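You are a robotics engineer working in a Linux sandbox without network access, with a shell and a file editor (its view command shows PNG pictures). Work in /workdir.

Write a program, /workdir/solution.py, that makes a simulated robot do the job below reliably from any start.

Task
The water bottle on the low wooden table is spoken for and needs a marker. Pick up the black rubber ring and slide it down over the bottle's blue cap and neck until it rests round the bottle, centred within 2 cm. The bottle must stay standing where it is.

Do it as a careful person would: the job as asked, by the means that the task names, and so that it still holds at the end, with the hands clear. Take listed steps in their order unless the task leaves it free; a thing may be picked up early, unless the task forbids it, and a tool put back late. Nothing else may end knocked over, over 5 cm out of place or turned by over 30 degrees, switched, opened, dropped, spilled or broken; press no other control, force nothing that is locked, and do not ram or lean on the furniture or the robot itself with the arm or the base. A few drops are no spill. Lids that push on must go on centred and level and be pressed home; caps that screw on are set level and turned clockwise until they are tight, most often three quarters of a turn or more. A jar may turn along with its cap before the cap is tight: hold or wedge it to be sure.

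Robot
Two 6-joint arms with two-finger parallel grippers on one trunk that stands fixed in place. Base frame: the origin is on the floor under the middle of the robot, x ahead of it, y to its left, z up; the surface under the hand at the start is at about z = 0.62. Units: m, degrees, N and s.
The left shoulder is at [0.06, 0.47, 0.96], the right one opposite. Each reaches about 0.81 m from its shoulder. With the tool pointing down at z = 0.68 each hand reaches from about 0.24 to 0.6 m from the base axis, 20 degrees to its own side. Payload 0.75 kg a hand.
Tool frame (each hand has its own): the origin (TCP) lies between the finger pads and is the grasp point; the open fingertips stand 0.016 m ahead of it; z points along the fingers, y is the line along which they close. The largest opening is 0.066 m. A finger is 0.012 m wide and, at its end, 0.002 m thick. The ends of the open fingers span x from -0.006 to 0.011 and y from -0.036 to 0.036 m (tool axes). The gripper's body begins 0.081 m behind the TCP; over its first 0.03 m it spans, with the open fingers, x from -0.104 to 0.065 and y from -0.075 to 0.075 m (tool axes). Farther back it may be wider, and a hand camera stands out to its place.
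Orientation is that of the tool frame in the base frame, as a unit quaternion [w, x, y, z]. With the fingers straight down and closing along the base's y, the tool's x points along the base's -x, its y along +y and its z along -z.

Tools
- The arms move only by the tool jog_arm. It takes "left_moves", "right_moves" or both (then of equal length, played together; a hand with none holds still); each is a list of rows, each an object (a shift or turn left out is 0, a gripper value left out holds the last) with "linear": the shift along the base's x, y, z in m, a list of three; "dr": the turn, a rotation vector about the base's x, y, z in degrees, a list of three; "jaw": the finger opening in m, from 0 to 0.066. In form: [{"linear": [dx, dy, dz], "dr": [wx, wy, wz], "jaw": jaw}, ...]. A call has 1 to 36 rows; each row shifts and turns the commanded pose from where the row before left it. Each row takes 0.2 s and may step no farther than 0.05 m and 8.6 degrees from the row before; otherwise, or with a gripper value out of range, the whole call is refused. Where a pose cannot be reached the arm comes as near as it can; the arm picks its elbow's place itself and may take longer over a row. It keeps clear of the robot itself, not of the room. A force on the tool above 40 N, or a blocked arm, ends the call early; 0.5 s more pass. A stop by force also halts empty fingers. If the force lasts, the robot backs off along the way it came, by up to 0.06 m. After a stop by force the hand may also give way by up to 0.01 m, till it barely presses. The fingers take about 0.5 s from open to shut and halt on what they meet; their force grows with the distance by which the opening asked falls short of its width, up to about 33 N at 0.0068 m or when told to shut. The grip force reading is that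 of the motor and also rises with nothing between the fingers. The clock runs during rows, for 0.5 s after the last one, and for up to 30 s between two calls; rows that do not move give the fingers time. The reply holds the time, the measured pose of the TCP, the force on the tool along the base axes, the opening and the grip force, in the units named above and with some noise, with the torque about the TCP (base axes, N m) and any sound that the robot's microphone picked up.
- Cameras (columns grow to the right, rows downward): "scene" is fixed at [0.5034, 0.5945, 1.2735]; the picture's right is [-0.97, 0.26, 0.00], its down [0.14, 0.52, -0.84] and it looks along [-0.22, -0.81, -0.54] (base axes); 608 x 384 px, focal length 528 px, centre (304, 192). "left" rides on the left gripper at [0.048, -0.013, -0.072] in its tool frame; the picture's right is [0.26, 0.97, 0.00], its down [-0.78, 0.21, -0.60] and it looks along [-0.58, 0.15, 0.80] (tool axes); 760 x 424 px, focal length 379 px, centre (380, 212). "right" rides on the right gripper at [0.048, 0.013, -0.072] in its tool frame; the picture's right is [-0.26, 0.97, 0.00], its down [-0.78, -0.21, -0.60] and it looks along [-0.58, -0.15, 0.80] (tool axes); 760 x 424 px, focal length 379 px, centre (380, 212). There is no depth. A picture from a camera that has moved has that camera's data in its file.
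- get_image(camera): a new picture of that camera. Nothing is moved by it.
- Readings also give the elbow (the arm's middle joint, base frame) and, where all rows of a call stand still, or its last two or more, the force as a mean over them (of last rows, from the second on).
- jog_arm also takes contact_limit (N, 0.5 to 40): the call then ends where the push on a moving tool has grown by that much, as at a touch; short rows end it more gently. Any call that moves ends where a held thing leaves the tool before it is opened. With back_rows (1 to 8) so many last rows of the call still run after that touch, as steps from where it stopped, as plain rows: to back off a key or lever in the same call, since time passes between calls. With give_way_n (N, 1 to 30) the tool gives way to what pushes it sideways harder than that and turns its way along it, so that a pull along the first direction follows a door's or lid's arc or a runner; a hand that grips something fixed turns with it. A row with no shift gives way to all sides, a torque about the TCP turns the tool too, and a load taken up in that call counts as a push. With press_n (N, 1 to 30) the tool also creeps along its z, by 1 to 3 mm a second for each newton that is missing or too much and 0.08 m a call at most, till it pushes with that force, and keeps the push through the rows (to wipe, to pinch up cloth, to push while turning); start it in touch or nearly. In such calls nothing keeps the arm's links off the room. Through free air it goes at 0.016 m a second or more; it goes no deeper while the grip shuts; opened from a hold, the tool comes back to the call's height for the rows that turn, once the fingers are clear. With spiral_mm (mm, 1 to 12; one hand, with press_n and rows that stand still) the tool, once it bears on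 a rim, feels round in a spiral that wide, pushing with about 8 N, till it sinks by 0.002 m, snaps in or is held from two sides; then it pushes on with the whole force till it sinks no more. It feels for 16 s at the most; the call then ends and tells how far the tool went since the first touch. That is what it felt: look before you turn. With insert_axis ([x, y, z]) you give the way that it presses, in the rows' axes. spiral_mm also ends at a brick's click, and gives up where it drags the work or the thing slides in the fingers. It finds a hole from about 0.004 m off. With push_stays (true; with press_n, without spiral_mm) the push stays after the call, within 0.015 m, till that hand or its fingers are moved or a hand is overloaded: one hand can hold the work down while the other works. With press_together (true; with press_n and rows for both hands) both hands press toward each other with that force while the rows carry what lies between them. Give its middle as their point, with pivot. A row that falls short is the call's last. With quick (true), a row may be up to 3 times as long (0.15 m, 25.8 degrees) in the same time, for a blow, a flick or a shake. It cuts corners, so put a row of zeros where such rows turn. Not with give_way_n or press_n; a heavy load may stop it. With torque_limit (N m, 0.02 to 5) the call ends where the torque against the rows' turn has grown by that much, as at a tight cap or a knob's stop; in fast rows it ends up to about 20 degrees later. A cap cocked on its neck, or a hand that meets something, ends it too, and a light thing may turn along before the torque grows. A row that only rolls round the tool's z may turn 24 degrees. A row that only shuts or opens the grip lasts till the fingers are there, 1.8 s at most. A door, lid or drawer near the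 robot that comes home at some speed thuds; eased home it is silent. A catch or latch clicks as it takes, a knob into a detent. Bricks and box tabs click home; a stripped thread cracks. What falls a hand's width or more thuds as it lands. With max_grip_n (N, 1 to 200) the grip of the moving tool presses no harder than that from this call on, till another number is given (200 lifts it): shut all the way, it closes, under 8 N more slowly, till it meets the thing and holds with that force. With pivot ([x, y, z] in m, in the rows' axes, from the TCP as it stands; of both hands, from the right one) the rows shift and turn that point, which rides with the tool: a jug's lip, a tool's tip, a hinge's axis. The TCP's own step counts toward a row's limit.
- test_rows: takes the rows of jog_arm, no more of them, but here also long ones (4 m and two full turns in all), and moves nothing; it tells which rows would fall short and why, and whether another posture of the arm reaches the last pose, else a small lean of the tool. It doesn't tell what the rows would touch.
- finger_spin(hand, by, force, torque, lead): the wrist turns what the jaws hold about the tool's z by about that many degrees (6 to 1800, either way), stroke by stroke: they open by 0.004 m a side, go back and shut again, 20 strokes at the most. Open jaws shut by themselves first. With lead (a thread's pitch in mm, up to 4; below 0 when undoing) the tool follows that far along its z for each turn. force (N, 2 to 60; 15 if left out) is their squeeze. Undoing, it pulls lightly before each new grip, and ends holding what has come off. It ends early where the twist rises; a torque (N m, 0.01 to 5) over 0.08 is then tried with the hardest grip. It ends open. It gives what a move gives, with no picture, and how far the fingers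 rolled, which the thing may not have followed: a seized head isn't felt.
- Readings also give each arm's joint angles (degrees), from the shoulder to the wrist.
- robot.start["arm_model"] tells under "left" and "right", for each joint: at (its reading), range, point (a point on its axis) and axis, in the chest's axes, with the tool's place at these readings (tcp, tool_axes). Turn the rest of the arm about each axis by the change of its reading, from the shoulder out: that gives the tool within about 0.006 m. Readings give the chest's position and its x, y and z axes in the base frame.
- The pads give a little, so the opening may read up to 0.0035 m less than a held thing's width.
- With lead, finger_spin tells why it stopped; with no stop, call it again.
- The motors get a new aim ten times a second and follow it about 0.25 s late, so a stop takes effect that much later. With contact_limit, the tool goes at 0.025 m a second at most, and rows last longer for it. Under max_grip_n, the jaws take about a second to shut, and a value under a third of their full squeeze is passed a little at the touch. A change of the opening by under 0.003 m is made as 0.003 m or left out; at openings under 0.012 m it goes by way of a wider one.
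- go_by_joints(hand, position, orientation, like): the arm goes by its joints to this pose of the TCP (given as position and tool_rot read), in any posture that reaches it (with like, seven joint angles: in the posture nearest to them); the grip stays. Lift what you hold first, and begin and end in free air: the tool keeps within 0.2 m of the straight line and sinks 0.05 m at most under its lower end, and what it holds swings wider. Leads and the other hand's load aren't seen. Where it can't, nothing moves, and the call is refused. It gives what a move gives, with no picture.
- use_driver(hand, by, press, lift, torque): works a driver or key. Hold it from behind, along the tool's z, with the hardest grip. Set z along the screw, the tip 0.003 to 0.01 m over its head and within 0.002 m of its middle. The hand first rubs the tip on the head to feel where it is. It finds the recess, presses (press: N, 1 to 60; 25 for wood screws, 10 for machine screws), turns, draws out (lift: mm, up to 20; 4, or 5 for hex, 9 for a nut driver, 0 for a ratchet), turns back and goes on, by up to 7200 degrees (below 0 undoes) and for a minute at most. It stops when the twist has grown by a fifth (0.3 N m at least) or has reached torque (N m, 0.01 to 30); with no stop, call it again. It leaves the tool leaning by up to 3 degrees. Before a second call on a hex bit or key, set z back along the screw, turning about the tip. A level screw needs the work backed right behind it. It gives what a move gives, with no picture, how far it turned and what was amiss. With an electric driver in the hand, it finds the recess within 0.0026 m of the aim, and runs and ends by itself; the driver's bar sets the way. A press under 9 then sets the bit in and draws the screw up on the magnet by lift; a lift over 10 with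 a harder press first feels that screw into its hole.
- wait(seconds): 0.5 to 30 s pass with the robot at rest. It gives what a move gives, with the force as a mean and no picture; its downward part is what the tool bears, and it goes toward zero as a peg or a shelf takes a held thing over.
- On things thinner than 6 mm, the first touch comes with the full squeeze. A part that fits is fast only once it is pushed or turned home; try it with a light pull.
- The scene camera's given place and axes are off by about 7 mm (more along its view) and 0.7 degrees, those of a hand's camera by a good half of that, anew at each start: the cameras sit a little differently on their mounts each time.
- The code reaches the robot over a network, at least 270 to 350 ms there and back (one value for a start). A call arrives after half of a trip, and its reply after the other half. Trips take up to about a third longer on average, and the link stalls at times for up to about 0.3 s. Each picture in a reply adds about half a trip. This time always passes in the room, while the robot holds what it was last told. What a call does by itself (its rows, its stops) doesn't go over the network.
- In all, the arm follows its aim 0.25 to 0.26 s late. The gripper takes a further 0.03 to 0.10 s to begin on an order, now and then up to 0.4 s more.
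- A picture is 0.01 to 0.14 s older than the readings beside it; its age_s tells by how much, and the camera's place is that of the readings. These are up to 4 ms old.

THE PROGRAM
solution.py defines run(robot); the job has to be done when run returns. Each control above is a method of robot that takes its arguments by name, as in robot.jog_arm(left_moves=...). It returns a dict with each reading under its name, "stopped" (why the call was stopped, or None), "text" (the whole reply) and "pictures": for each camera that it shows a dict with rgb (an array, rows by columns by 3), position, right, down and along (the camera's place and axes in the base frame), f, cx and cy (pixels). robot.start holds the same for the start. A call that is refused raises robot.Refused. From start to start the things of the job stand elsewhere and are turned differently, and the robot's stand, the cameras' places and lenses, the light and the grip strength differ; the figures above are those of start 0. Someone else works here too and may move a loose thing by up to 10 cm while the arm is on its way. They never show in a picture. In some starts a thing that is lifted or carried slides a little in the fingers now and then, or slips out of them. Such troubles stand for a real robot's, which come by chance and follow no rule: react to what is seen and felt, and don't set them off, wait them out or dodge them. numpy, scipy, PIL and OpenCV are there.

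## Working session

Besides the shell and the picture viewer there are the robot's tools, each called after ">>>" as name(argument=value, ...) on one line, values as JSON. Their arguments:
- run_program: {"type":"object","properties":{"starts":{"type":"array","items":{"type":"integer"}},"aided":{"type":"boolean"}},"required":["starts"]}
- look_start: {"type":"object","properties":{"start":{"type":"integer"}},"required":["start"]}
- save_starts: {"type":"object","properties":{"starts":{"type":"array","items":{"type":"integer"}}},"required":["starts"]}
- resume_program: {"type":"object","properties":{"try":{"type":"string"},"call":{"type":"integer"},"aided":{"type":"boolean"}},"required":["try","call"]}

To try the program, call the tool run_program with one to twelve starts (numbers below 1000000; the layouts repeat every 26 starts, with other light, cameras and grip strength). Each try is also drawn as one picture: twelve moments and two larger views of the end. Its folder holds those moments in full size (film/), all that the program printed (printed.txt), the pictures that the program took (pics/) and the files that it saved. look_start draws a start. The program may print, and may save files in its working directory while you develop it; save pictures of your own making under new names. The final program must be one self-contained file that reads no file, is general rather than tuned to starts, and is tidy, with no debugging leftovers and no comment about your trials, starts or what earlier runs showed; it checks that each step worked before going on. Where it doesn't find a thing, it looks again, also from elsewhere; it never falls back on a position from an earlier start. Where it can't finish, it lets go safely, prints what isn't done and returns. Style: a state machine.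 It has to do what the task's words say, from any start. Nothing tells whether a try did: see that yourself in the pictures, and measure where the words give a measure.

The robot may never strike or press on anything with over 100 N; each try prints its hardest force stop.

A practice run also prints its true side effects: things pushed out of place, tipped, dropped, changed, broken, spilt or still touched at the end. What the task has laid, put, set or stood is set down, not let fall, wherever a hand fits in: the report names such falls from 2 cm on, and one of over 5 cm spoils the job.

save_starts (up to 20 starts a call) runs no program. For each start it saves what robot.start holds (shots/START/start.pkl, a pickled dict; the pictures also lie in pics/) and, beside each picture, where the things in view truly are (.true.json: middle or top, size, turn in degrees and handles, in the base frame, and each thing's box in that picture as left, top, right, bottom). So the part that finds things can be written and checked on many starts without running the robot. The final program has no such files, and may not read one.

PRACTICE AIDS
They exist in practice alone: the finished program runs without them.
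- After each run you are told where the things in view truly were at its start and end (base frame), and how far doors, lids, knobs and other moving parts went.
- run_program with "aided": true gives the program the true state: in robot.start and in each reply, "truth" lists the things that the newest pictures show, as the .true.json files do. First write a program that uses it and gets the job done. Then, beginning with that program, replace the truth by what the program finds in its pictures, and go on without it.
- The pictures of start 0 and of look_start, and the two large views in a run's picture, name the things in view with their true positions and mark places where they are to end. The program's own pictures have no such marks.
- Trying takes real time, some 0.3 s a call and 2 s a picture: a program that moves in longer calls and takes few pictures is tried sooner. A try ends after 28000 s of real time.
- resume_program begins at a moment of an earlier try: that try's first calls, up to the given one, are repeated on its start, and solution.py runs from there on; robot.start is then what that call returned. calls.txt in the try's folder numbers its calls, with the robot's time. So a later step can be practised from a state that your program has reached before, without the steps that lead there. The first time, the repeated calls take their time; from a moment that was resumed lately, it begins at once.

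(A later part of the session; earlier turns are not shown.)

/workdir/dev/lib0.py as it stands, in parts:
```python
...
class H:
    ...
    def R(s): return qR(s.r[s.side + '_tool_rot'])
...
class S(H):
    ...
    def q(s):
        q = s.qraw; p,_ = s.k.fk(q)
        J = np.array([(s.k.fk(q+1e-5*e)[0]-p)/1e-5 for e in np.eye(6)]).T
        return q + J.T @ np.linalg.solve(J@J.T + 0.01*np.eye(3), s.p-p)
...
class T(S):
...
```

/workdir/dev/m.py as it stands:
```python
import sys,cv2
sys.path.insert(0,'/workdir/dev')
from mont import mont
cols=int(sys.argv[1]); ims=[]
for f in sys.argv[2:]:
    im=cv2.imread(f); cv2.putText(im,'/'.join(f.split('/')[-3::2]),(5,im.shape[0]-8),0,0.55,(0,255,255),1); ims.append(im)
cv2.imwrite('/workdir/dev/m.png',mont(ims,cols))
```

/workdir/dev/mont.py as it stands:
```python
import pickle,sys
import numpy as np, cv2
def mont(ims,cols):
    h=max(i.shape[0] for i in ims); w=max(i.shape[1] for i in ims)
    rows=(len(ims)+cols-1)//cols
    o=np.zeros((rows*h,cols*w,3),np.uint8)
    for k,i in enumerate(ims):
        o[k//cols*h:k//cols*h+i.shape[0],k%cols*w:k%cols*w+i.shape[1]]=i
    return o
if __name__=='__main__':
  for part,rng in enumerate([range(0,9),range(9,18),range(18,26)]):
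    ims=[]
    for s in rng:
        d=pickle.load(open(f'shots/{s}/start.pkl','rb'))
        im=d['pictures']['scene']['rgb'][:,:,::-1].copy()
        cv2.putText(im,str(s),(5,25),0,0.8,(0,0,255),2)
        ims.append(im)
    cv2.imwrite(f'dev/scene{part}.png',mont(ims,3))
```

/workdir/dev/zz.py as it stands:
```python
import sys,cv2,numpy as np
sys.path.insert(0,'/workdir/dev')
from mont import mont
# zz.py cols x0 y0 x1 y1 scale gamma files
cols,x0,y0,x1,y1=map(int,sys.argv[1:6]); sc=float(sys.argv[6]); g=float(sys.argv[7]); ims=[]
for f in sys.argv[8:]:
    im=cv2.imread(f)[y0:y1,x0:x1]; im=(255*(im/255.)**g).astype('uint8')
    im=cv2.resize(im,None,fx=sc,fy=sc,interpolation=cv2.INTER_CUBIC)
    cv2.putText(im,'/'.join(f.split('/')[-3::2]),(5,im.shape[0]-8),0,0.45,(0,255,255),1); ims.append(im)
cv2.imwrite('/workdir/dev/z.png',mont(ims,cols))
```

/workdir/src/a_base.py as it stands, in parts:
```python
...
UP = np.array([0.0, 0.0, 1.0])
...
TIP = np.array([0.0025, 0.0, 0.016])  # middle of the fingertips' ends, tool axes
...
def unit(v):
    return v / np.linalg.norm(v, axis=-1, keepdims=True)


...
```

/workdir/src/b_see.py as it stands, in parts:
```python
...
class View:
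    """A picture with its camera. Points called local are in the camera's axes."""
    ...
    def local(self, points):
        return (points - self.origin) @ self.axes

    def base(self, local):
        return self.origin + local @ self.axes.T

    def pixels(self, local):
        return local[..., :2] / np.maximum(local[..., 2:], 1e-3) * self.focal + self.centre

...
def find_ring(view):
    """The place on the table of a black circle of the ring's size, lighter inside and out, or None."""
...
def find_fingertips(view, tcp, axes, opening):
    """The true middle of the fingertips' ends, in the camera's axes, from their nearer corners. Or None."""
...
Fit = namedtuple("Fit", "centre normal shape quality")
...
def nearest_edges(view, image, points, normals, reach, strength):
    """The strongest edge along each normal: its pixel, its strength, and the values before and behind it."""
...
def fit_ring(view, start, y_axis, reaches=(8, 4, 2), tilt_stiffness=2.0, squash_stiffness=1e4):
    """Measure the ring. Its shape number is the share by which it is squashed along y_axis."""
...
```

View /workdir/dev/m.png

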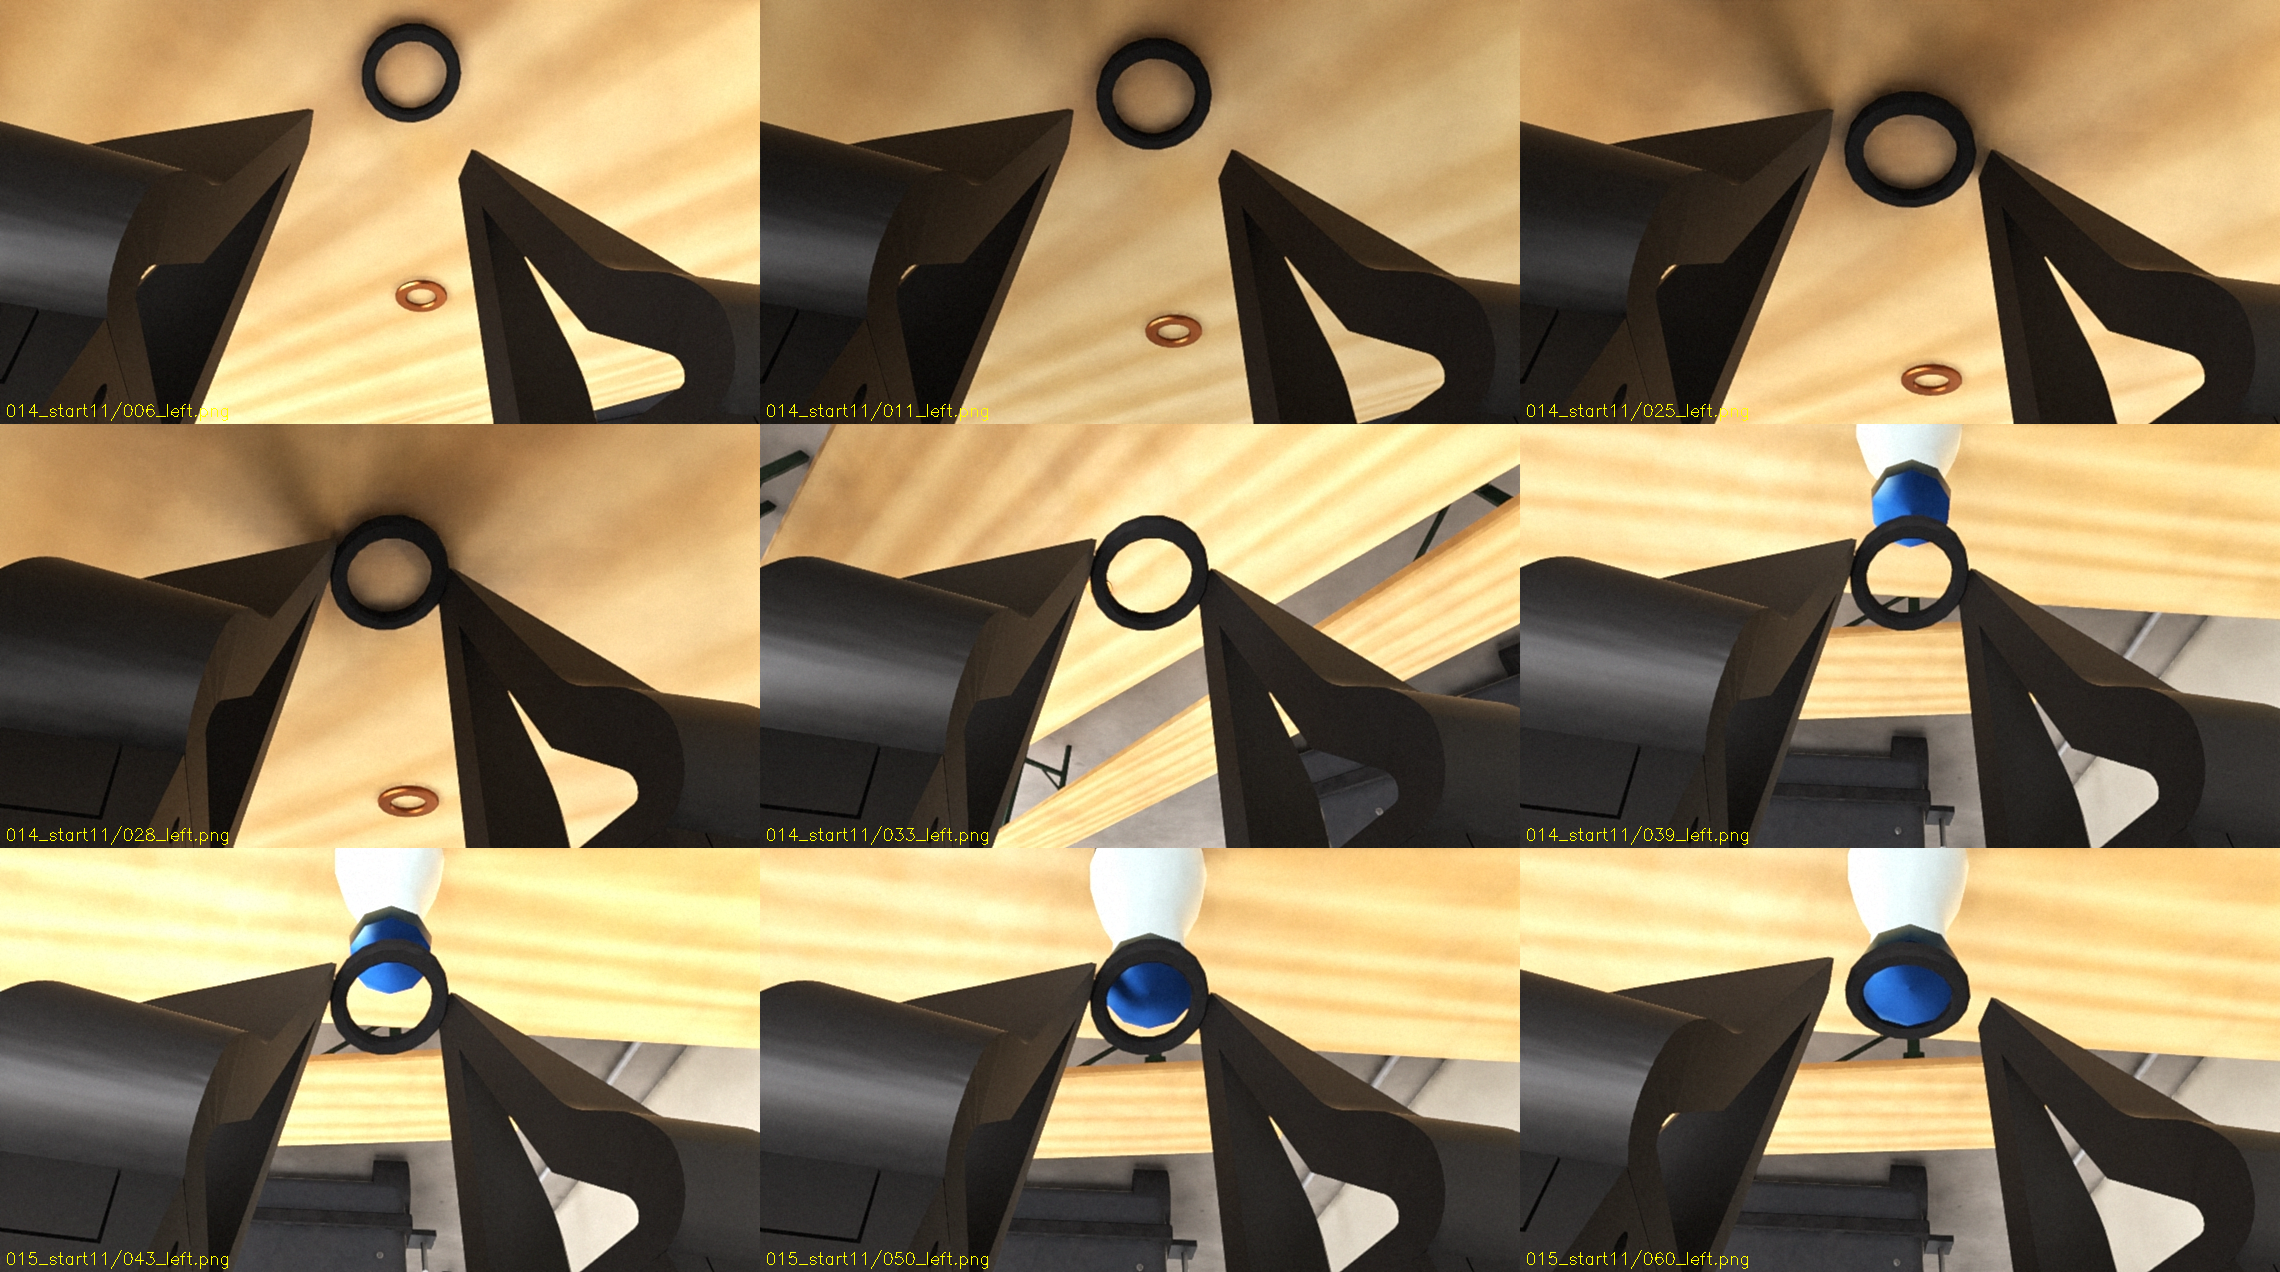

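```bash
cd /workdir && cat > dev/tfit.py <<'EOF'
import pickle,json,time,sys,glob
exec(open('src/a_base.py').read()); exec(open('src/b_see.py').read())
np.set_printoptions(precision=2,suppress=True,linewidth=200)
def load(f):
    p=json.load(open(f+'.json')); p['rgb']=cv2.imread(f+'.png')[:,:,::-1].copy(); return p
def qR(q): return Rotation.from_quat([q[1], q[2], q[3], q[0]]).as_matrix()
st=pickle.load(open('shots/11/start.pkl','rb'))
v0=View(st['pictures']['left']); A=v0.axes.T@qR(st['left_tool_rot']); T=v0.local(np.array(st['left_position']))
print(A,T*1000,(T+A@TIP)*1000)
Y=A[:,1]
def show(tag,v,f): print(tag,f.centre*1000,'base',v.base(f.centre)*1000,'n',np.degrees(v.axes@f.normal)[:2],round(f.shape,3),round(f.quality,2))
for n in ('006','011','016','025'):
    v=View(load(f'runs/014_start11/pics/{n}_left'))
    t=time.time(); tips=find_fingertips(v,v.base(T),v.axes@A,0.044); print('tips',None if tips is None else tips*1000)
    p=find_ring(v); print(p, time.time()-t)
    if p is None: continue
    f=fit_ring(v,Fit(v.local(p),v.axes.T@UP,0,0),Y,(14,8,4,2)); show(n,v,f); print(time.time()-t)
for s in range(26):
    st=pickle.load(open(f'shots/{s}/start.pkl','rb'))
    o=[]
    for c in ('left','right'):
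        v=View(st['pictures'][c]); R=qR(st[c+'_tool_rot']); p=np.array(st[c+'_position'])
        tips=find_fingertips(v,p,R,st[c+'_opening'])
        o.append(None if tips is None else (R.T@(v.base(tips)-p)-TIP)*1000)
    print(s,*o)
EOF
python3 dev/tfit.py
```

```text
[[ 0.26  0.97 -0.  ]
 [-0.78  0.21 -0.6 ]
 [-0.58  0.15  0.8 ]] [ 0.18 -2.38 89.73] [  0.82 -13.86 101.13]
tips [  2.85 -17.77 102.83]
[0.35 0.02 0.62] 0.06734299659729004
006 [ 11.23 -49.25 138.17] base [350.59  14.71 614.54] n [ 0.38 -2.07] 0.0 1.0
0.11425375938415527
tips [  2.78 -17.85 103.17]
[0.35 0.02 0.62] 0.048258066177368164
011 [  4.27 -35.51 119.03] base [350.8   13.93 614.76] n [ 0.44 -2.27] 0.0 1.0
0.09553980827331543
tips [  2.75 -17.8  103.06]
[0.35 0.02 0.62] 0.052971601486206055
016 [  3.53 -23.28 110.41] base [351.03  13.43 614.93] n [ 0.39 -2.28] 0.0 1.0
0.10176706314086914
tips None
[0.35 0.02 0.62] 0.04463958740234375
025 [  2.74 -15.66 104.66] base [351.08  13.14 615.02] n [ 0.26 -2.35] 0.0 1.0
0.09455418586730957
0 [-4.87 -3.21  2.08] None
1 [ 2.51 -0.4  -1.16] [-1.35  2.65  4.32]
2 [ 0.57 -1.68 -4.84] [ 4.97  1.95 -1.76]
3 [ 4.04 -6.73 -0.13] [ 5.99  3.31 -2.78]
4 [ 5.08 -1.52 -2.36] [-0.24 -2.84 -0.46]
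5 None [ 0.2  -2.13  5.53]
6 None [0.35 2.46 7.65]
7 [-0.92 -0.29 -1.37] [7.31 5.04 0.72]
8 [0.89 3.45 3.9 ] [ 6.18  1.91 -1.86]
9 None [ 1.28  1.49 -2.1 ]
10 [ 4.78 -5.31 -3.48] None
11 [2.39 1.36 3.94] [-3.36  4.03  0.46]
12 [ 4.5  -0.14 -0.7 ] [-4.07  1.25  8.53]
13 [ 4.79  1.7  -2.35] None
14 None [-0.56  0.34  3.45]
15 None [1.55 0.42 2.58]
16 [1.42 4.78 1.62] [ 1.86 -2.64  0.43]
17 [ 2.21 -1.55  1.25] None
18 [ 4.81  0.39 -4.28] [ 4.72  1.67 -1.52]
19 [ 5.02 -3.32 -2.15] [ 0.32  2.84 -5.09]
20 [ 2.81 -2.69 -6.76] [ 3.02 -2.82 -2.01]
21 [ 0.12 -0.54  5.96] [-2.02 -1.4   3.8 ]
22 [ 3.19 -2.07 -2.8 ] [ 3.43  4.66 -1.45]
23 [ 4.75 -1.05 -2.24] [-5.26 -7.28  9.96]
24 None [ 1.05 -1.11 -4.93]
25 [ 3.54 -6.86 -5.14] [2.74 3.36 5.07]
```

```bash
cd /workdir && python3 dev/zz.py 2 290 90 500 210 4.5 0.6 runs/014_start11/pics/{006,016,025,033}_left.png
```

```text
(no output)
```

View /workdir/dev/z.png

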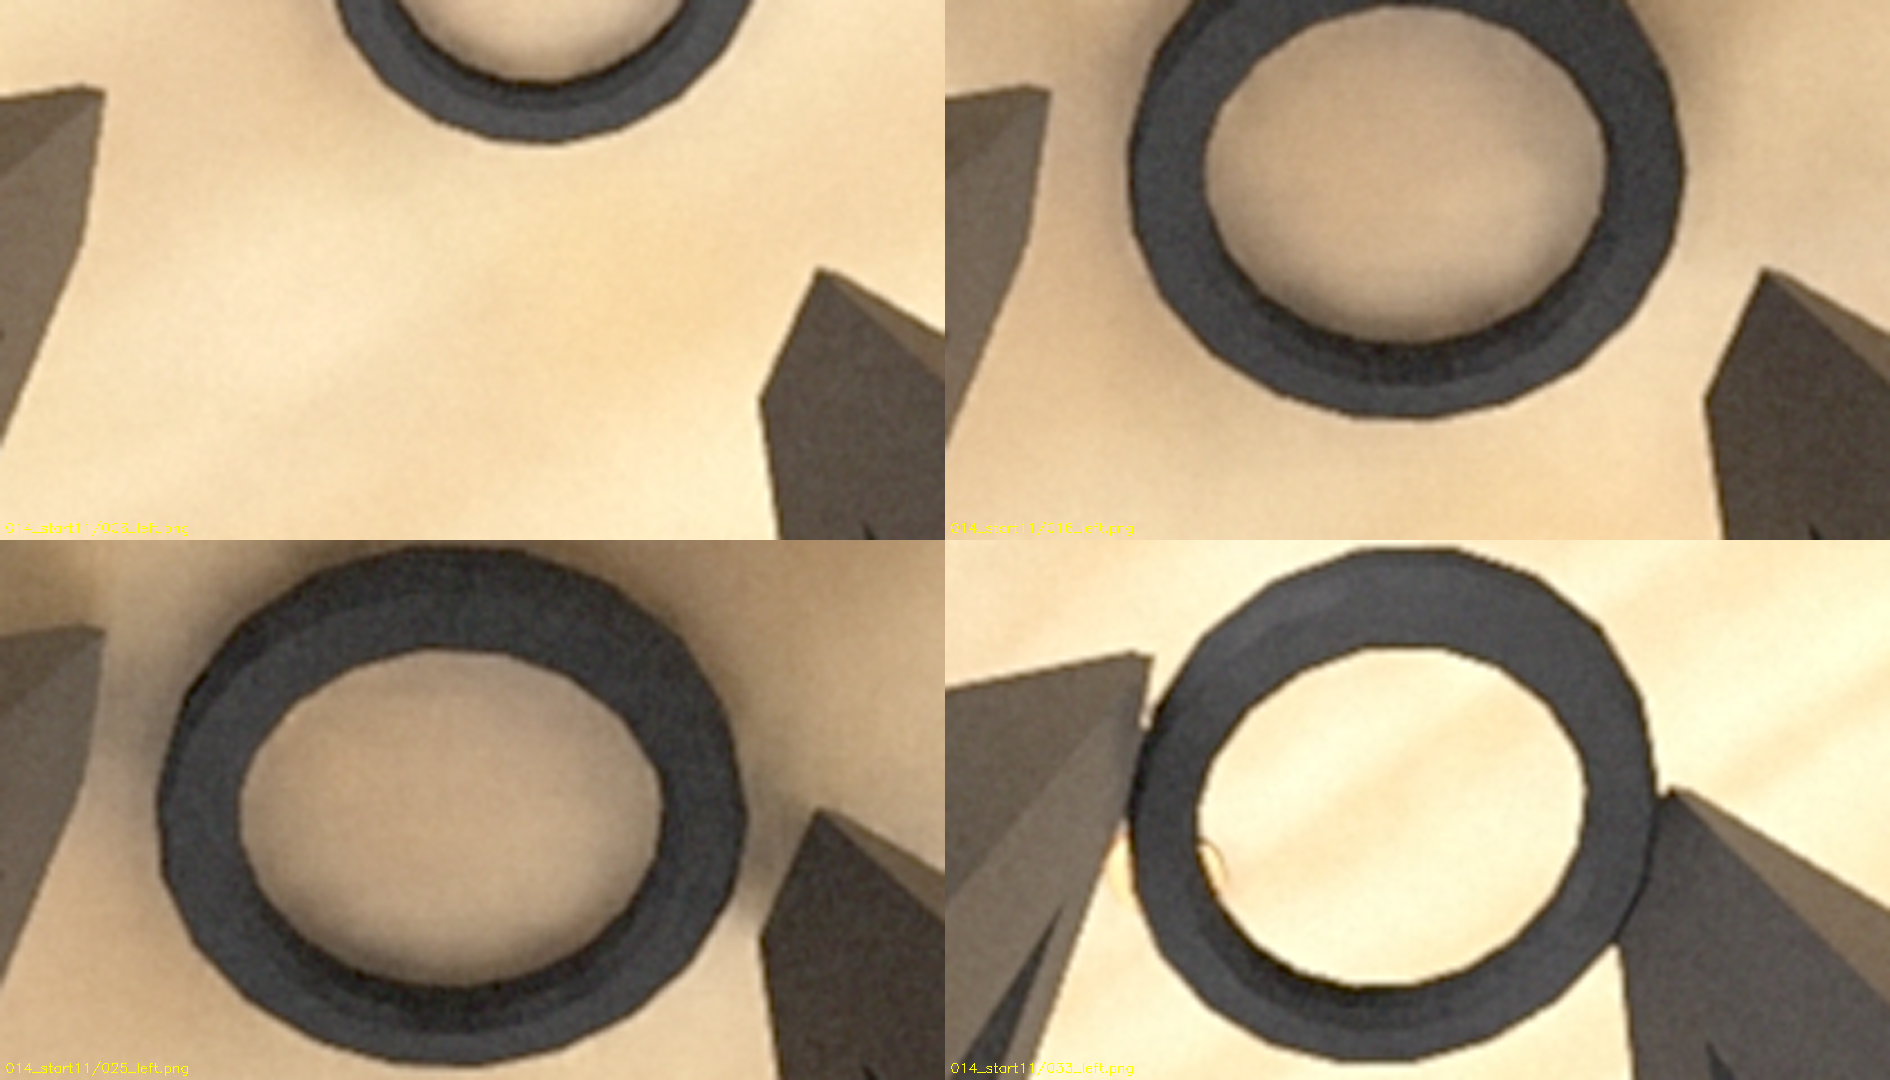

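```bash
cd /workdir && cat > dev/tfing.py <<'EOF'
import pickle,json,time,sys,glob
exec(open('src/a_base.py').read()); exec(open('src/b_see.py').read())
np.set_printoptions(precision=3,suppress=True,linewidth=200)
def load(f):
    p=json.load(open(f+'.json')); p['rgb']=cv2.imread(f+'.png')[:,:,::-1].copy(); return p
def qR(q): return Rotation.from_quat([q[1], q[2], q[3], q[0]]).as_matrix()
st=pickle.load(open('shots/11/start.pkl','rb'))
v0=View(st['pictures']['left']); A=v0.axes.T@qR(st['left_tool_rot'])
def outline(v,x,o):
    c=x[:3]; w,a,t,b=x[3:7]; R=A@Rotation.from_rotvec(x[7:10]).as_matrix()
    P=[];N=[]
    for s in (-1,1):
        L=0.018
        cs=np.array([(w+a*L,s*(o/2+t+b*L),-L),(w,s*(o/2+t),0),(w,s*o/2,0),(-w,s*o/2,0),(-w-a*L,s*o/2,-L)])
        px=v.pixels(c+cs@R.T)
        for i in (0,2,3):
            f=np.linspace(.12,.88,12)[:,None]; d=px[i+1]-px[i]
            P.append(px[i]+f*d); N.append(np.tile(-s*unit(d[::-1]*[1,-1]),(12,1)))
    return np.concatenate(P),np.concatenate(N)
for n,o in (('014_start11/pics/006_left',0.044),('014_start11/pics/011_left',0.044),('014_start11/pics/016_left',0.044),('015_start11/pics/060_left',0.044),('014_start11/pics/000_left',0.066)):
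    v=View(load(f'runs/{n}'))
    img=cv2.GaussianBlur(v.rgb.max(2),(0,0),0.6)
    x=np.array([.00305,-.0179,.1041,.005,0.1,0.0012,0.4,0,0,0])
    for reach in (14,8,4,2,2):
        P,N=outline(v,x,o); E,pk,a,b=nearest_edges(v,img,P,N,reach,lambda s:s)
        f=least_squares(lambda x:np.r_[((outline(v,x,o)[0]-E)*N).sum(1),x[7:]*100],x,x_scale=[.001]*4+[.05,.001,.05,.01,.01,.01],loss='soft_l1',f_scale=.3); x=f.x
    print(x[:4]*1000,x[4],x[5]*1000,x[6],np.degrees(x[7:]),f.fun.std())
im=cv2.resize(v.rgb[:,:,::-1].astype('uint8'),None,fx=2,fy=2)
for p,nn in zip(*outline(v,x,o)): cv2.line(im,tuple((p*2).astype(int)),tuple(((p+3*nn)*2).astype(int)),(0,255,0))
cv2.imwrite('dev/z.png',im)
EOF
python3 dev/tfing.py
```

```text
[  3.143 -19.469 104.11    6.141] 0.12694042414220827 -7.796795649746524 0.7100757499368382 [-1.874 -0.063 -0.113] 0.7367304812982743
[  3.131 -19.415 104.148   6.184] 0.12266127638959025 -7.799458369901146 0.7363635495156208 [-1.941 -0.054 -0.119] 0.7339186946363757
[  3.143 -19.47  103.986   6.485] 0.10776851283315708 -6.890125393686693 0.6295795783114418 [-1.977  0.03  -0.206] 0.7850610706410714
[  3.175 -19.566 104.11    6.652] 0.10449062050290349 -11.733773176488626 0.9301167209045899 [-2.019  0.032 -0.081] 0.8702837556678421
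[  2.919 -18.923 104.15    5.855] 0.1737954114774226 -7.334856088466681 0.6739530885795654 [-1.166  0.001 -0.206] 0.6398175068164529
```

View /workdir/dev/z.png

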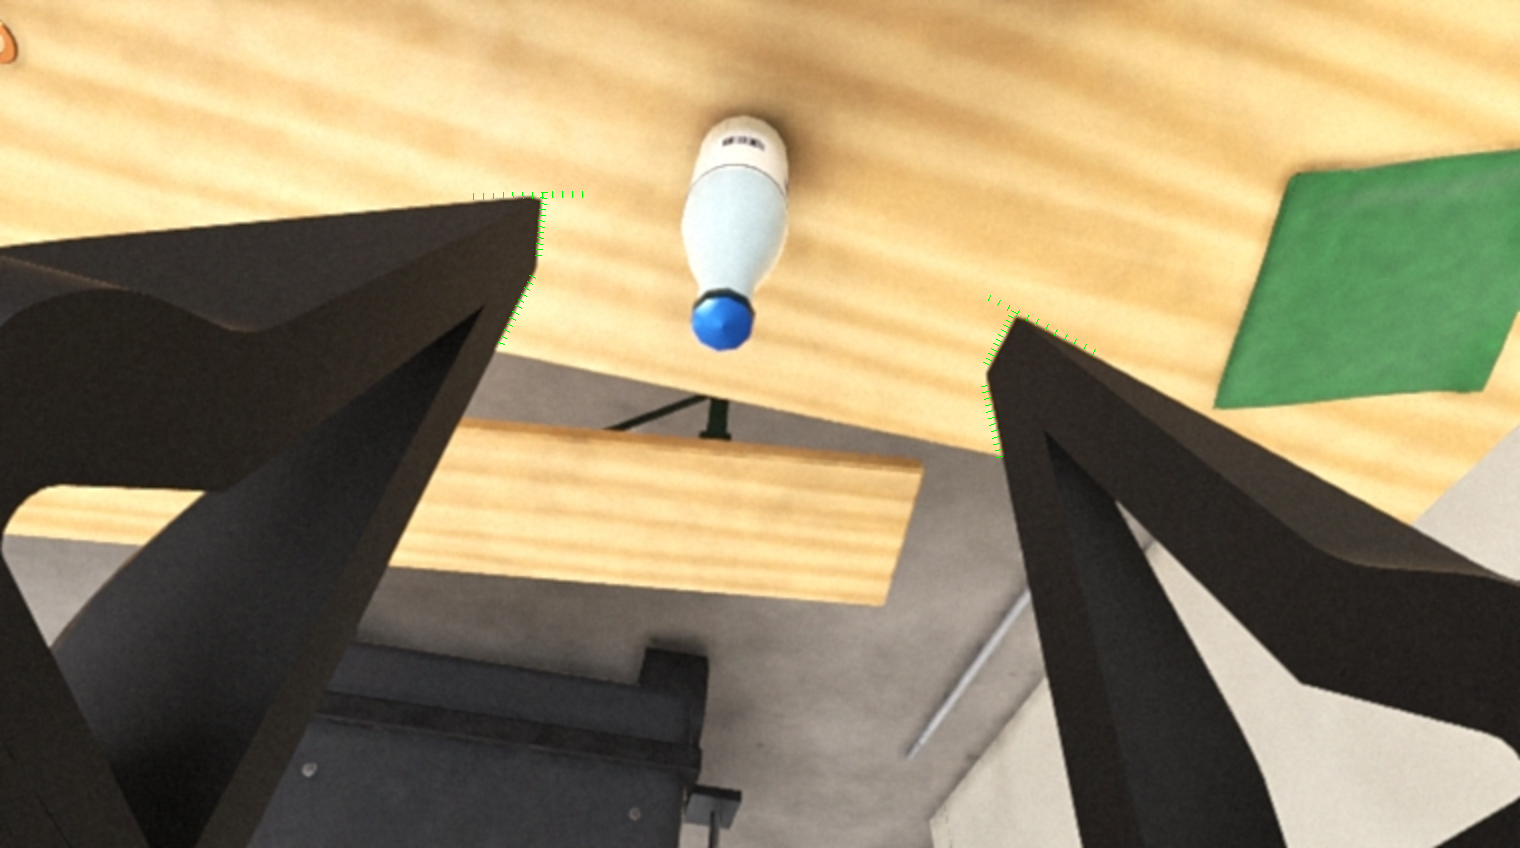

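```bash
cd /workdir && python3 - <<'EOF'
s=open('dev/tfing.py').read()
s=s[:s.index("def outline")]+'''
def outline(v,A,x,o):
    c=x[:3]; w,a,a2,b=x[3:7]; t=0.0015; R=A@Rotation.from_rotvec(x[7:10]).as_matrix()
    P=[];N=[]
    for s in (-1,1):
        L=0.025
        cs=np.array([(w+a2*L,s*(o/2+t+b*L),-L),(w,s*(o/2+t),0),(w,s*o/2,0),(-w,s*o/2,0),(-w-a*L,s*o/2,-L)])+[s*x[10],0,0]
        px=v.pixels(c+cs@R.T)
        for i in (0,2,3):
            f=np.linspace(.12,.88,12)[:,None]; d=px[i+1]-px[i]
            P.append(px[i]+f*d); N.append(np.tile(-s*unit(d[::-1]*[1,-1]),(12,1)))
    return np.concatenate(P),np.concatenate(N)
for n,o in (('014_start11/pics/006_left',0.044),('014_start11/pics/011_left',0.044),('014_start11/pics/016_left',0.044),('014_start11/pics/000_left',0.066)):
    v=View(load(f'runs/{n}'))
    img=cv2.GaussianBlur(v.rgb.max(2),(0,0),0.6)
    x=np.array([.00305,-.0179,.1041,.005,0.1,0.1,0.4,0,0,0,0])
    for reach in (14,8,4,2,2):
        P,N=outline(v,A,x,o); E,pk,a,b=nearest_edges(v,img,P,N,reach,lambda s:s)
        f=least_squares(lambda x:np.r_[((outline(v,A,x,o)[0]-E)*N).sum(1),x[7:10]*100,(x[4]-x[5])*1],x,x_scale=[.001]*4+[.05,.05,.05,.01,.01,.01,.001],loss='soft_l1',f_scale=.3); x=f.x
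    print(x[:4]*1000,x[4:7],np.degrees(x[7:10]),x[10]*1000,f.fun.std()); print(f.fun.round(1))
im=cv2.resize(v.rgb[:,:,::-1].astype('uint8'),None,fx=2,fy=2)
for p,nn in zip(*outline(v,A,x,o)): cv2.line(im,tuple((p*2).astype(int)),tuple(((p+3*nn)*2).astype(int)),(0,255,0))
cv2.imwrite('dev/z.png',im)
'''
open('dev/tfing.py','w').write(s)
EOF
python3 dev/tfing.py
```

```text
[  2.702 -18.199 105.119   4.928] [0.099 0.28  0.196] [-2.385  0.011 -0.052] 0.3656792001821717 0.5075811873145507
[-0.1  0.3 -0.1  0.3 -0.1 -0.1  0.  -0.1  0.  -0.1  0.3 -0.1  0.1  0.1 -0.   0.3  0.1 -0.1  0.3 -0.  -0.2  0.1 -0.1 -0.3 -0.6 -0.3 -0.1 -0.3 -0.  -0.3 -0.1  0.3 -0.   0.1  0.5  0.3 -0.2  0.2  0.1
 -0.1 -0.1  0.   0.2 -0.2  0.   0.1  0.2 -0.1  0.2  0.1  0.1 -0.1 -0.   0.  -0.  -0.2 -0.2 -0.2 -0.1  0.3  0.1  0.2 -0.1  0.2 -0.1  0.   0.2 -0.2 -0.   0.2 -0.2 -0.1 -4.2  0.  -0.1 -0.2]
[  2.69  -18.215 105.209   4.956] [0.095 0.275 0.211] [-2.469  0.005 -0.065] 0.4057874410762322 0.5266359797119811
[-0.1  0.1 -0.3  0.   0.4 -0.   0.4 -0.1 -0.3 -0.1  0.1 -0.1 -0.   0.3  0.1 -0.   0.1 -0.1  0.3  0.1 -0.1  0.3 -0.2 -0.3 -0.4 -0.3 -0.2 -0.2 -0.  -0.4 -0.1  0.2 -0.1  0.2  0.4  0.3  0.2 -0.3 -0.2
 -0.2  0.1  0.2  0.1  0.3 -0.   0.1 -0.1 -0.1 -0.3  0.2  0.2 -0.1  0.   0.1  0.1  0.  -0.1 -0.1 -0.1 -0.1  0.1  0.4  0.   0.2 -0.2  0.   0.2 -0.2 -0.   0.2 -0.2 -0.  -4.3  0.  -0.1 -0.2]
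[  2.703 -18.246 105.179   4.957] [0.098 0.276 0.199] [-2.456  0.008 -0.052] 0.40127472725023916 0.5226431026477331
[ 0.2 -0.2  0.2 -0.2  0.1 -0.1  0.1 -0.2  0.1 -0.2  0.2 -0.1  0.1  0.3 -0.  -0.2  0.2 -0.   0.3  0.1 -0.1  0.3 -0.1 -0.3 -0.5 -0.4 -0.2 -0.2 -0.1 -0.4 -0.1  0.2  0.1  0.2  0.3  0.2 -0.1  0.1  0.2
 -0.4 -0.1 -0.1  0.   0.2  0.4 -0.1 -0.1  0.1 -0.3  0.1  0.1  0.1 -0.   0.1  0.1 -0.1 -0.  -0.1 -0.1 -0.1  0.2  0.3 -0.   0.2 -0.2 -0.   0.1 -0.2 -0.   0.1 -0.2 -0.  -4.3  0.  -0.1 -0.2]
[  2.54  -18.177 104.925   4.937] [0.169 0.25  0.257] [-1.668  0.038  0.026] 0.5361304854029234 0.37632508766192674
[-0.2  0.1  0.3 -0.1  0.1 -0.2  0.1 -0.3 -0.1  0.3 -0.1  0.1  0.   0.   0.4  0.4  0.1 -0.  -0.2 -0.4  0.2 -0.  -0.2 -0.5 -0.4  0.   0.1 -0.1 -0.2 -0.1  0.3  0.2  0.1 -0.1  0.   0.   0.   0.  -0.2
  0.1  0.1 -0.2  0.3  0.1 -0.3  0.  -0.2  0.1  0.   0.1  0.1  0.2  0.2  0.1 -0.1 -0.2 -0.1 -0.1 -0.1 -0.1 -0.   0.   0.  -0.  -0.   0.2  0.1  0.1 -0.2 -0.2 -0.  -0.  -2.9  0.1  0.  -0.1]
```

```bash
cd /workdir && python3 - <<'EOF'
s=open('dev/tfing.py').read()
s=s[:s.index("def outline")]+'''
def outline(v,A,x,o):
    c=x[:3]; w=x[3]; t=0.0015; R=A@Rotation.from_rotvec(x[7:10]).as_matrix()
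    P=[];N=[]
    for s in (-1,1):
        L=0.025; a,a2=(x[4],x[5]) if s<0 else (x[11],x[12]); b=x[6]
        cs=np.array([(w+a2*L,s*(o/2+t+b*L),-L),(w,s*(o/2+t),0),(w,s*o/2,0),(-w,s*o/2,0),(-w-a*L,s*o/2,-L)])+[s*x[10],0,0]
        px=v.pixels(c+cs@R.T)
        for i in (0,2,3):
            f=np.linspace(.12,.88,12)[:,None]; d=px[i+1]-px[i]
            P.append(px[i]+f*d); N.append(np.tile(-s*unit(d[::-1]*[1,-1]),(12,1)))
    return np.concatenate(P),np.concatenate(N)
def fit(v,A,c,o):
    img=cv2.GaussianBlur(v.rgb.max(2),(0,0),0.6)
    x=np.array([*c,.005,0.2,0.2,0.3,0,0,0,0,0.2,0.2])
    for reach in (24,14,8,4,2,2):
        P,N=outline(v,A,x,o); E,pk,a,b=nearest_edges(v,img,P,N,reach,lambda s:s)
        f=least_squares(lambda x:np.r_[((outline(v,A,x,o)[0]-E)*N).sum(1),x[7:10]*200,(x[6]-.3)*30],x,x_scale=[.001]*4+[.05,.05,.05,.01,.01,.01,.001,.05,.05],loss='soft_l1',f_scale=.3); x=f.x
    print(x[:4]*1000,x[4:7],x[11:],np.degrees(x[7:10]),round(x[10]*1000,2),round(f.fun.std(),2))
for n,o in (('014_start11/pics/006_left',0.044),('014_start11/pics/011_left',0.044),('014_start11/pics/016_left',0.044),('014_start11/pics/000_left',0.066)):
    fit(View(load(f'runs/{n}')),A,[.00305,-.0179,.1041],o)
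for s in range(12):
    st=pickle.load(open(f'shots/{s}/start.pkl','rb'))
    for c in ('left','right'):
        v=View(st['pictures'][c]); R=qR(st[c+'_tool_rot']); p=np.array(st[c+'_position'])
        tips=find_fingertips(v,p,R,st[c+'_opening'])
        if tips is not None: print(s,c[0],end=' '); fit(v,v.axes.T@R,tips,0.066)
'''
open('dev/tfing.py','w').write(s)
EOF
python3 dev/tfing.py
```

```text
[  2.897 -18.037 104.561   4.957] [-0.142  0.256  0.3  ] [0.177 0.232] [ 0.002  0.004 -0.015] -0.0 0.16
[  2.887 -17.995 104.597   5.027] [-0.141  0.254  0.3  ] [0.171 0.233] [ 0.001  0.006 -0.003] -0.01 0.14
[  2.881 -17.993 104.592   5.026] [-0.141  0.255  0.3  ] [0.171 0.235] [ 0.001  0.007 -0.008] -0.01 0.16
[  2.87  -17.972 104.447   4.928] [0.072 0.247 0.3  ] [0.225 0.231] [-0.001 -0.002 -0.022] 0.05 0.16
0 l [ -3.979 -11.672 106.324   5.032] [0.062 0.273 0.3  ] [0.187 0.254] [-0.002  0.     0.007] -0.35 0.09
1 l [  0.762 -14.936  99.68    5.013] [0.073 0.251 0.3  ] [0.199 0.238] [ 0.003 -0.006 -0.06 ] 0.08 0.21
1 r [  1.56  -15.126 103.549   5.101] [0.178 0.249 0.3  ] [0.079 0.261] [-0.002  0.001  0.035] -0.03 0.12
2 l [ -1.067 -11.463  97.526   4.99 ] [0.087 0.255 0.3  ] [0.209 0.237] [-0.     0.006 -0.008] -0.21 0.12
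2 r [ -0.684 -16.055  94.756   5.016] [0.215 0.234 0.3  ] [0.111 0.243] [0.001 0.005 0.002] 0.18 0.12
3 l [ -4.751 -18.908  98.891   4.89 ] [0.151 0.24  0.3  ] [0.183 0.236] [ 0.005 -0.004 -0.001] 0.0 0.21
3 r [  0.506 -17.174  93.424   4.932] [0.231 0.228 0.3  ] [0.12  0.238] [-0.003  0.004  0.019] 0.21 0.16
4 l [  0.48  -16.729  97.14    5.02 ] [0.105 0.244 0.3  ] [0.213 0.231] [ 0.004  0.003 -0.013] -0.02 0.16
4 r [ -4.237 -12.355  99.771   4.985] [0.221 0.239 0.3  ] [0.039 0.261] [-0.004  0.003  0.022] 0.09 0.11
5 r [ -3.416 -16.539 104.868   5.032] [0.213 0.235 0.3  ] [0.045 0.251] [-0.001  0.002  0.018] 0.08 0.1
6 r [  1.027 -18.467 104.45    4.963] [0.193 0.237 0.3  ] [0.106 0.245] [-0.004  0.001  0.013] 0.03 0.16
7 l [  0.446 -12.324 102.002   4.912] [0.093 0.26  0.3  ] [0.199 0.243] [ 0.004 -0.003 -0.056] 0.1 0.18
7 r [  1.871 -20.318  95.473   5.064] [0.198 0.223 0.3  ] [0.154 0.224] [-0.004  0.008  0.007] -0.06 0.1
8 l [  4.188 -15.714 105.915   5.081] [0.019 0.247 0.3  ] [0.227 0.225] [-0.001  0.008  0.006] -0.34 0.1
8 r [ -0.611 -17.351  94.041   4.955] [0.232 0.225 0.3  ] [0.114 0.239] [-0.004  0.001  0.039] 0.04 0.18
9 r [  0.162 -13.326  96.959   4.976] [0.214 0.243 0.3  ] [0.082 0.259] [ 0.002  0.004 -0.003] 0.36 0.16
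10 l [ -3.207 -17.01   96.141   5.03 ] [0.141 0.236 0.3  ] [0.198 0.228] [ 0.006  0.006 -0.036] -0.04 0.13
11 l [  2.862 -17.99  104.505   4.943] [0.068 0.247 0.3  ] [0.223 0.23 ] [-0.001  0.005 -0.012] 0.07 0.18
11 r [  3.604 -11.789 101.268   4.922] [0.199 0.25  0.3  ] [0.102 0.264] [-0.     0.001  0.001] 0.13 0.18
```

```bash
cd /workdir && python3 - <<'EOF'
s=open('dev/tfing.py').read()
s=s[:s.index("def outline")]+'''
def outline(v,A,c,g,o):
    w,a,k,a2,b,t=g
    P=[];N=[]
    for s in (-1,1):
        L=0.025
        cs=np.array([(w+a2*L,s*(o/2+t+b*L),-L),(w,s*(o/2+t),0),(w,s*o/2,0),(-w,s*o/2,0),(-w-a*L,s*(o/2+k*L),-L)])
        px=v.pixels(c+cs@A.T)
        for i in (0,2,3):
            f=np.linspace(.12,.88,12)[:,None]; d=px[i+1]-px[i]
            P.append(px[i]+f*d); N.append(np.tile(-s*unit(d[::-1]*[1,-1]),(12,1)))
    return np.concatenate(P),np.concatenate(N)
D=[(View(load(f'runs/{n}')),A,np.array([.00305,-.0179,.1041]),o) for n,o in (('014_start11/pics/006_left',0.044),('014_start11/pics/011_left',0.044),('014_start11/pics/016_left',0.044),('014_start11/pics/000_left',0.066))]
for s in range(8):
    st=pickle.load(open(f'shots/{s}/start.pkl','rb'))
    for c in ('left','right'):
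        v=View(st['pictures'][c]); R=qR(st[c+'_tool_rot']); p=np.array(st[c+'_position'])
        tips=find_fingertips(v,p,R,st[c+'_opening'])
        if tips is not None: D.append((v,v.axes.T@R,tips,0.066))
x=np.r_[.005,.2,0,.25,.3,.0015,np.concatenate([d[2] for d in D])]
for reach in (14,8,4,2,2):
    EN=[]
    for i,(v,A,_,o) in enumerate(D):
        P,N=outline(v,A,x[6+3*i:9+3*i],x[:6],o); EN.append((nearest_edges(v,cv2.GaussianBlur(v.rgb.max(2),(0,0),0.6),P,N,reach,lambda s:s)[0],N))
    res=lambda x: np.concatenate([((outline(v,A,x[6+3*i:9+3*i],x[:6],o)[0]-EN[i][0])*EN[i][1]).sum(1) for i,(v,A,_,o) in enumerate(D)]+[[(x[5]-.0015)*3000]])
    f=least_squares(res,x,x_scale=[.001,.05,.05,.05,.05]+[.001]*(len(x)-5),loss='soft_l1',f_scale=.3); x=f.x
print(x[:6]*[1000,1,1,1,1,1000],f.fun.std()); print(np.c_[x[6:].reshape(-1,3)*1000,f.fun[:-1].reshape(len(D),-1).std(1)])
'''
open('dev/tfing.py','w').write(s)
EOF
python3 dev/tfing.py
```

```text
[4.975 0.351 0.093 0.197 0.444 1.589] 0.40216240959145416
[[  2.876 -17.931 104.537   0.231]
 [  2.88  -17.956 104.58    0.222]
 [  2.892 -17.961 104.57    0.239]
 [  2.878 -17.91  104.556   0.287]
 [ -4.141 -11.825 106.37    0.829]
 [  0.818 -15.005  99.669   0.498]
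 [  1.47  -15.324 103.503   0.288]
 [ -1.159 -11.43   97.545   0.496]
 [ -0.624 -16.091  94.851   0.413]
 [ -4.705 -18.801  98.842   0.346]
 [  0.631 -17.132  93.493   0.579]
 [  0.495 -16.765  97.183   0.189]
 [ -4.207 -12.371  99.802   0.217]
 [ -3.409 -16.585 104.907   0.148]
 [  0.991 -18.454 104.475   0.272]
 [  0.551 -12.199 101.972   0.403]
 [  1.784 -20.275  95.562   0.497]]
```

```bash
cd /workdir && python3 - <<'EOF'
import json,collections,glob
c=collections.Counter()
for s in range(26):
    names=set()
    for cam in ('scene','left','right'):
        for t in json.load(open(f'shots/{s}/pics/000_{cam}.true.json'))['things']: names.add(t['name'])
    c.update(names)
print(c)
EOF
python3 dev/m.py 4 shots/{0,1,2,3,4,5,6,7,8,9,10,12}/pics/000_scene.png
```

```text
Counter({'water bottle': 26, 'rubber sealing ring': 26, 'copper washer': 17})
```

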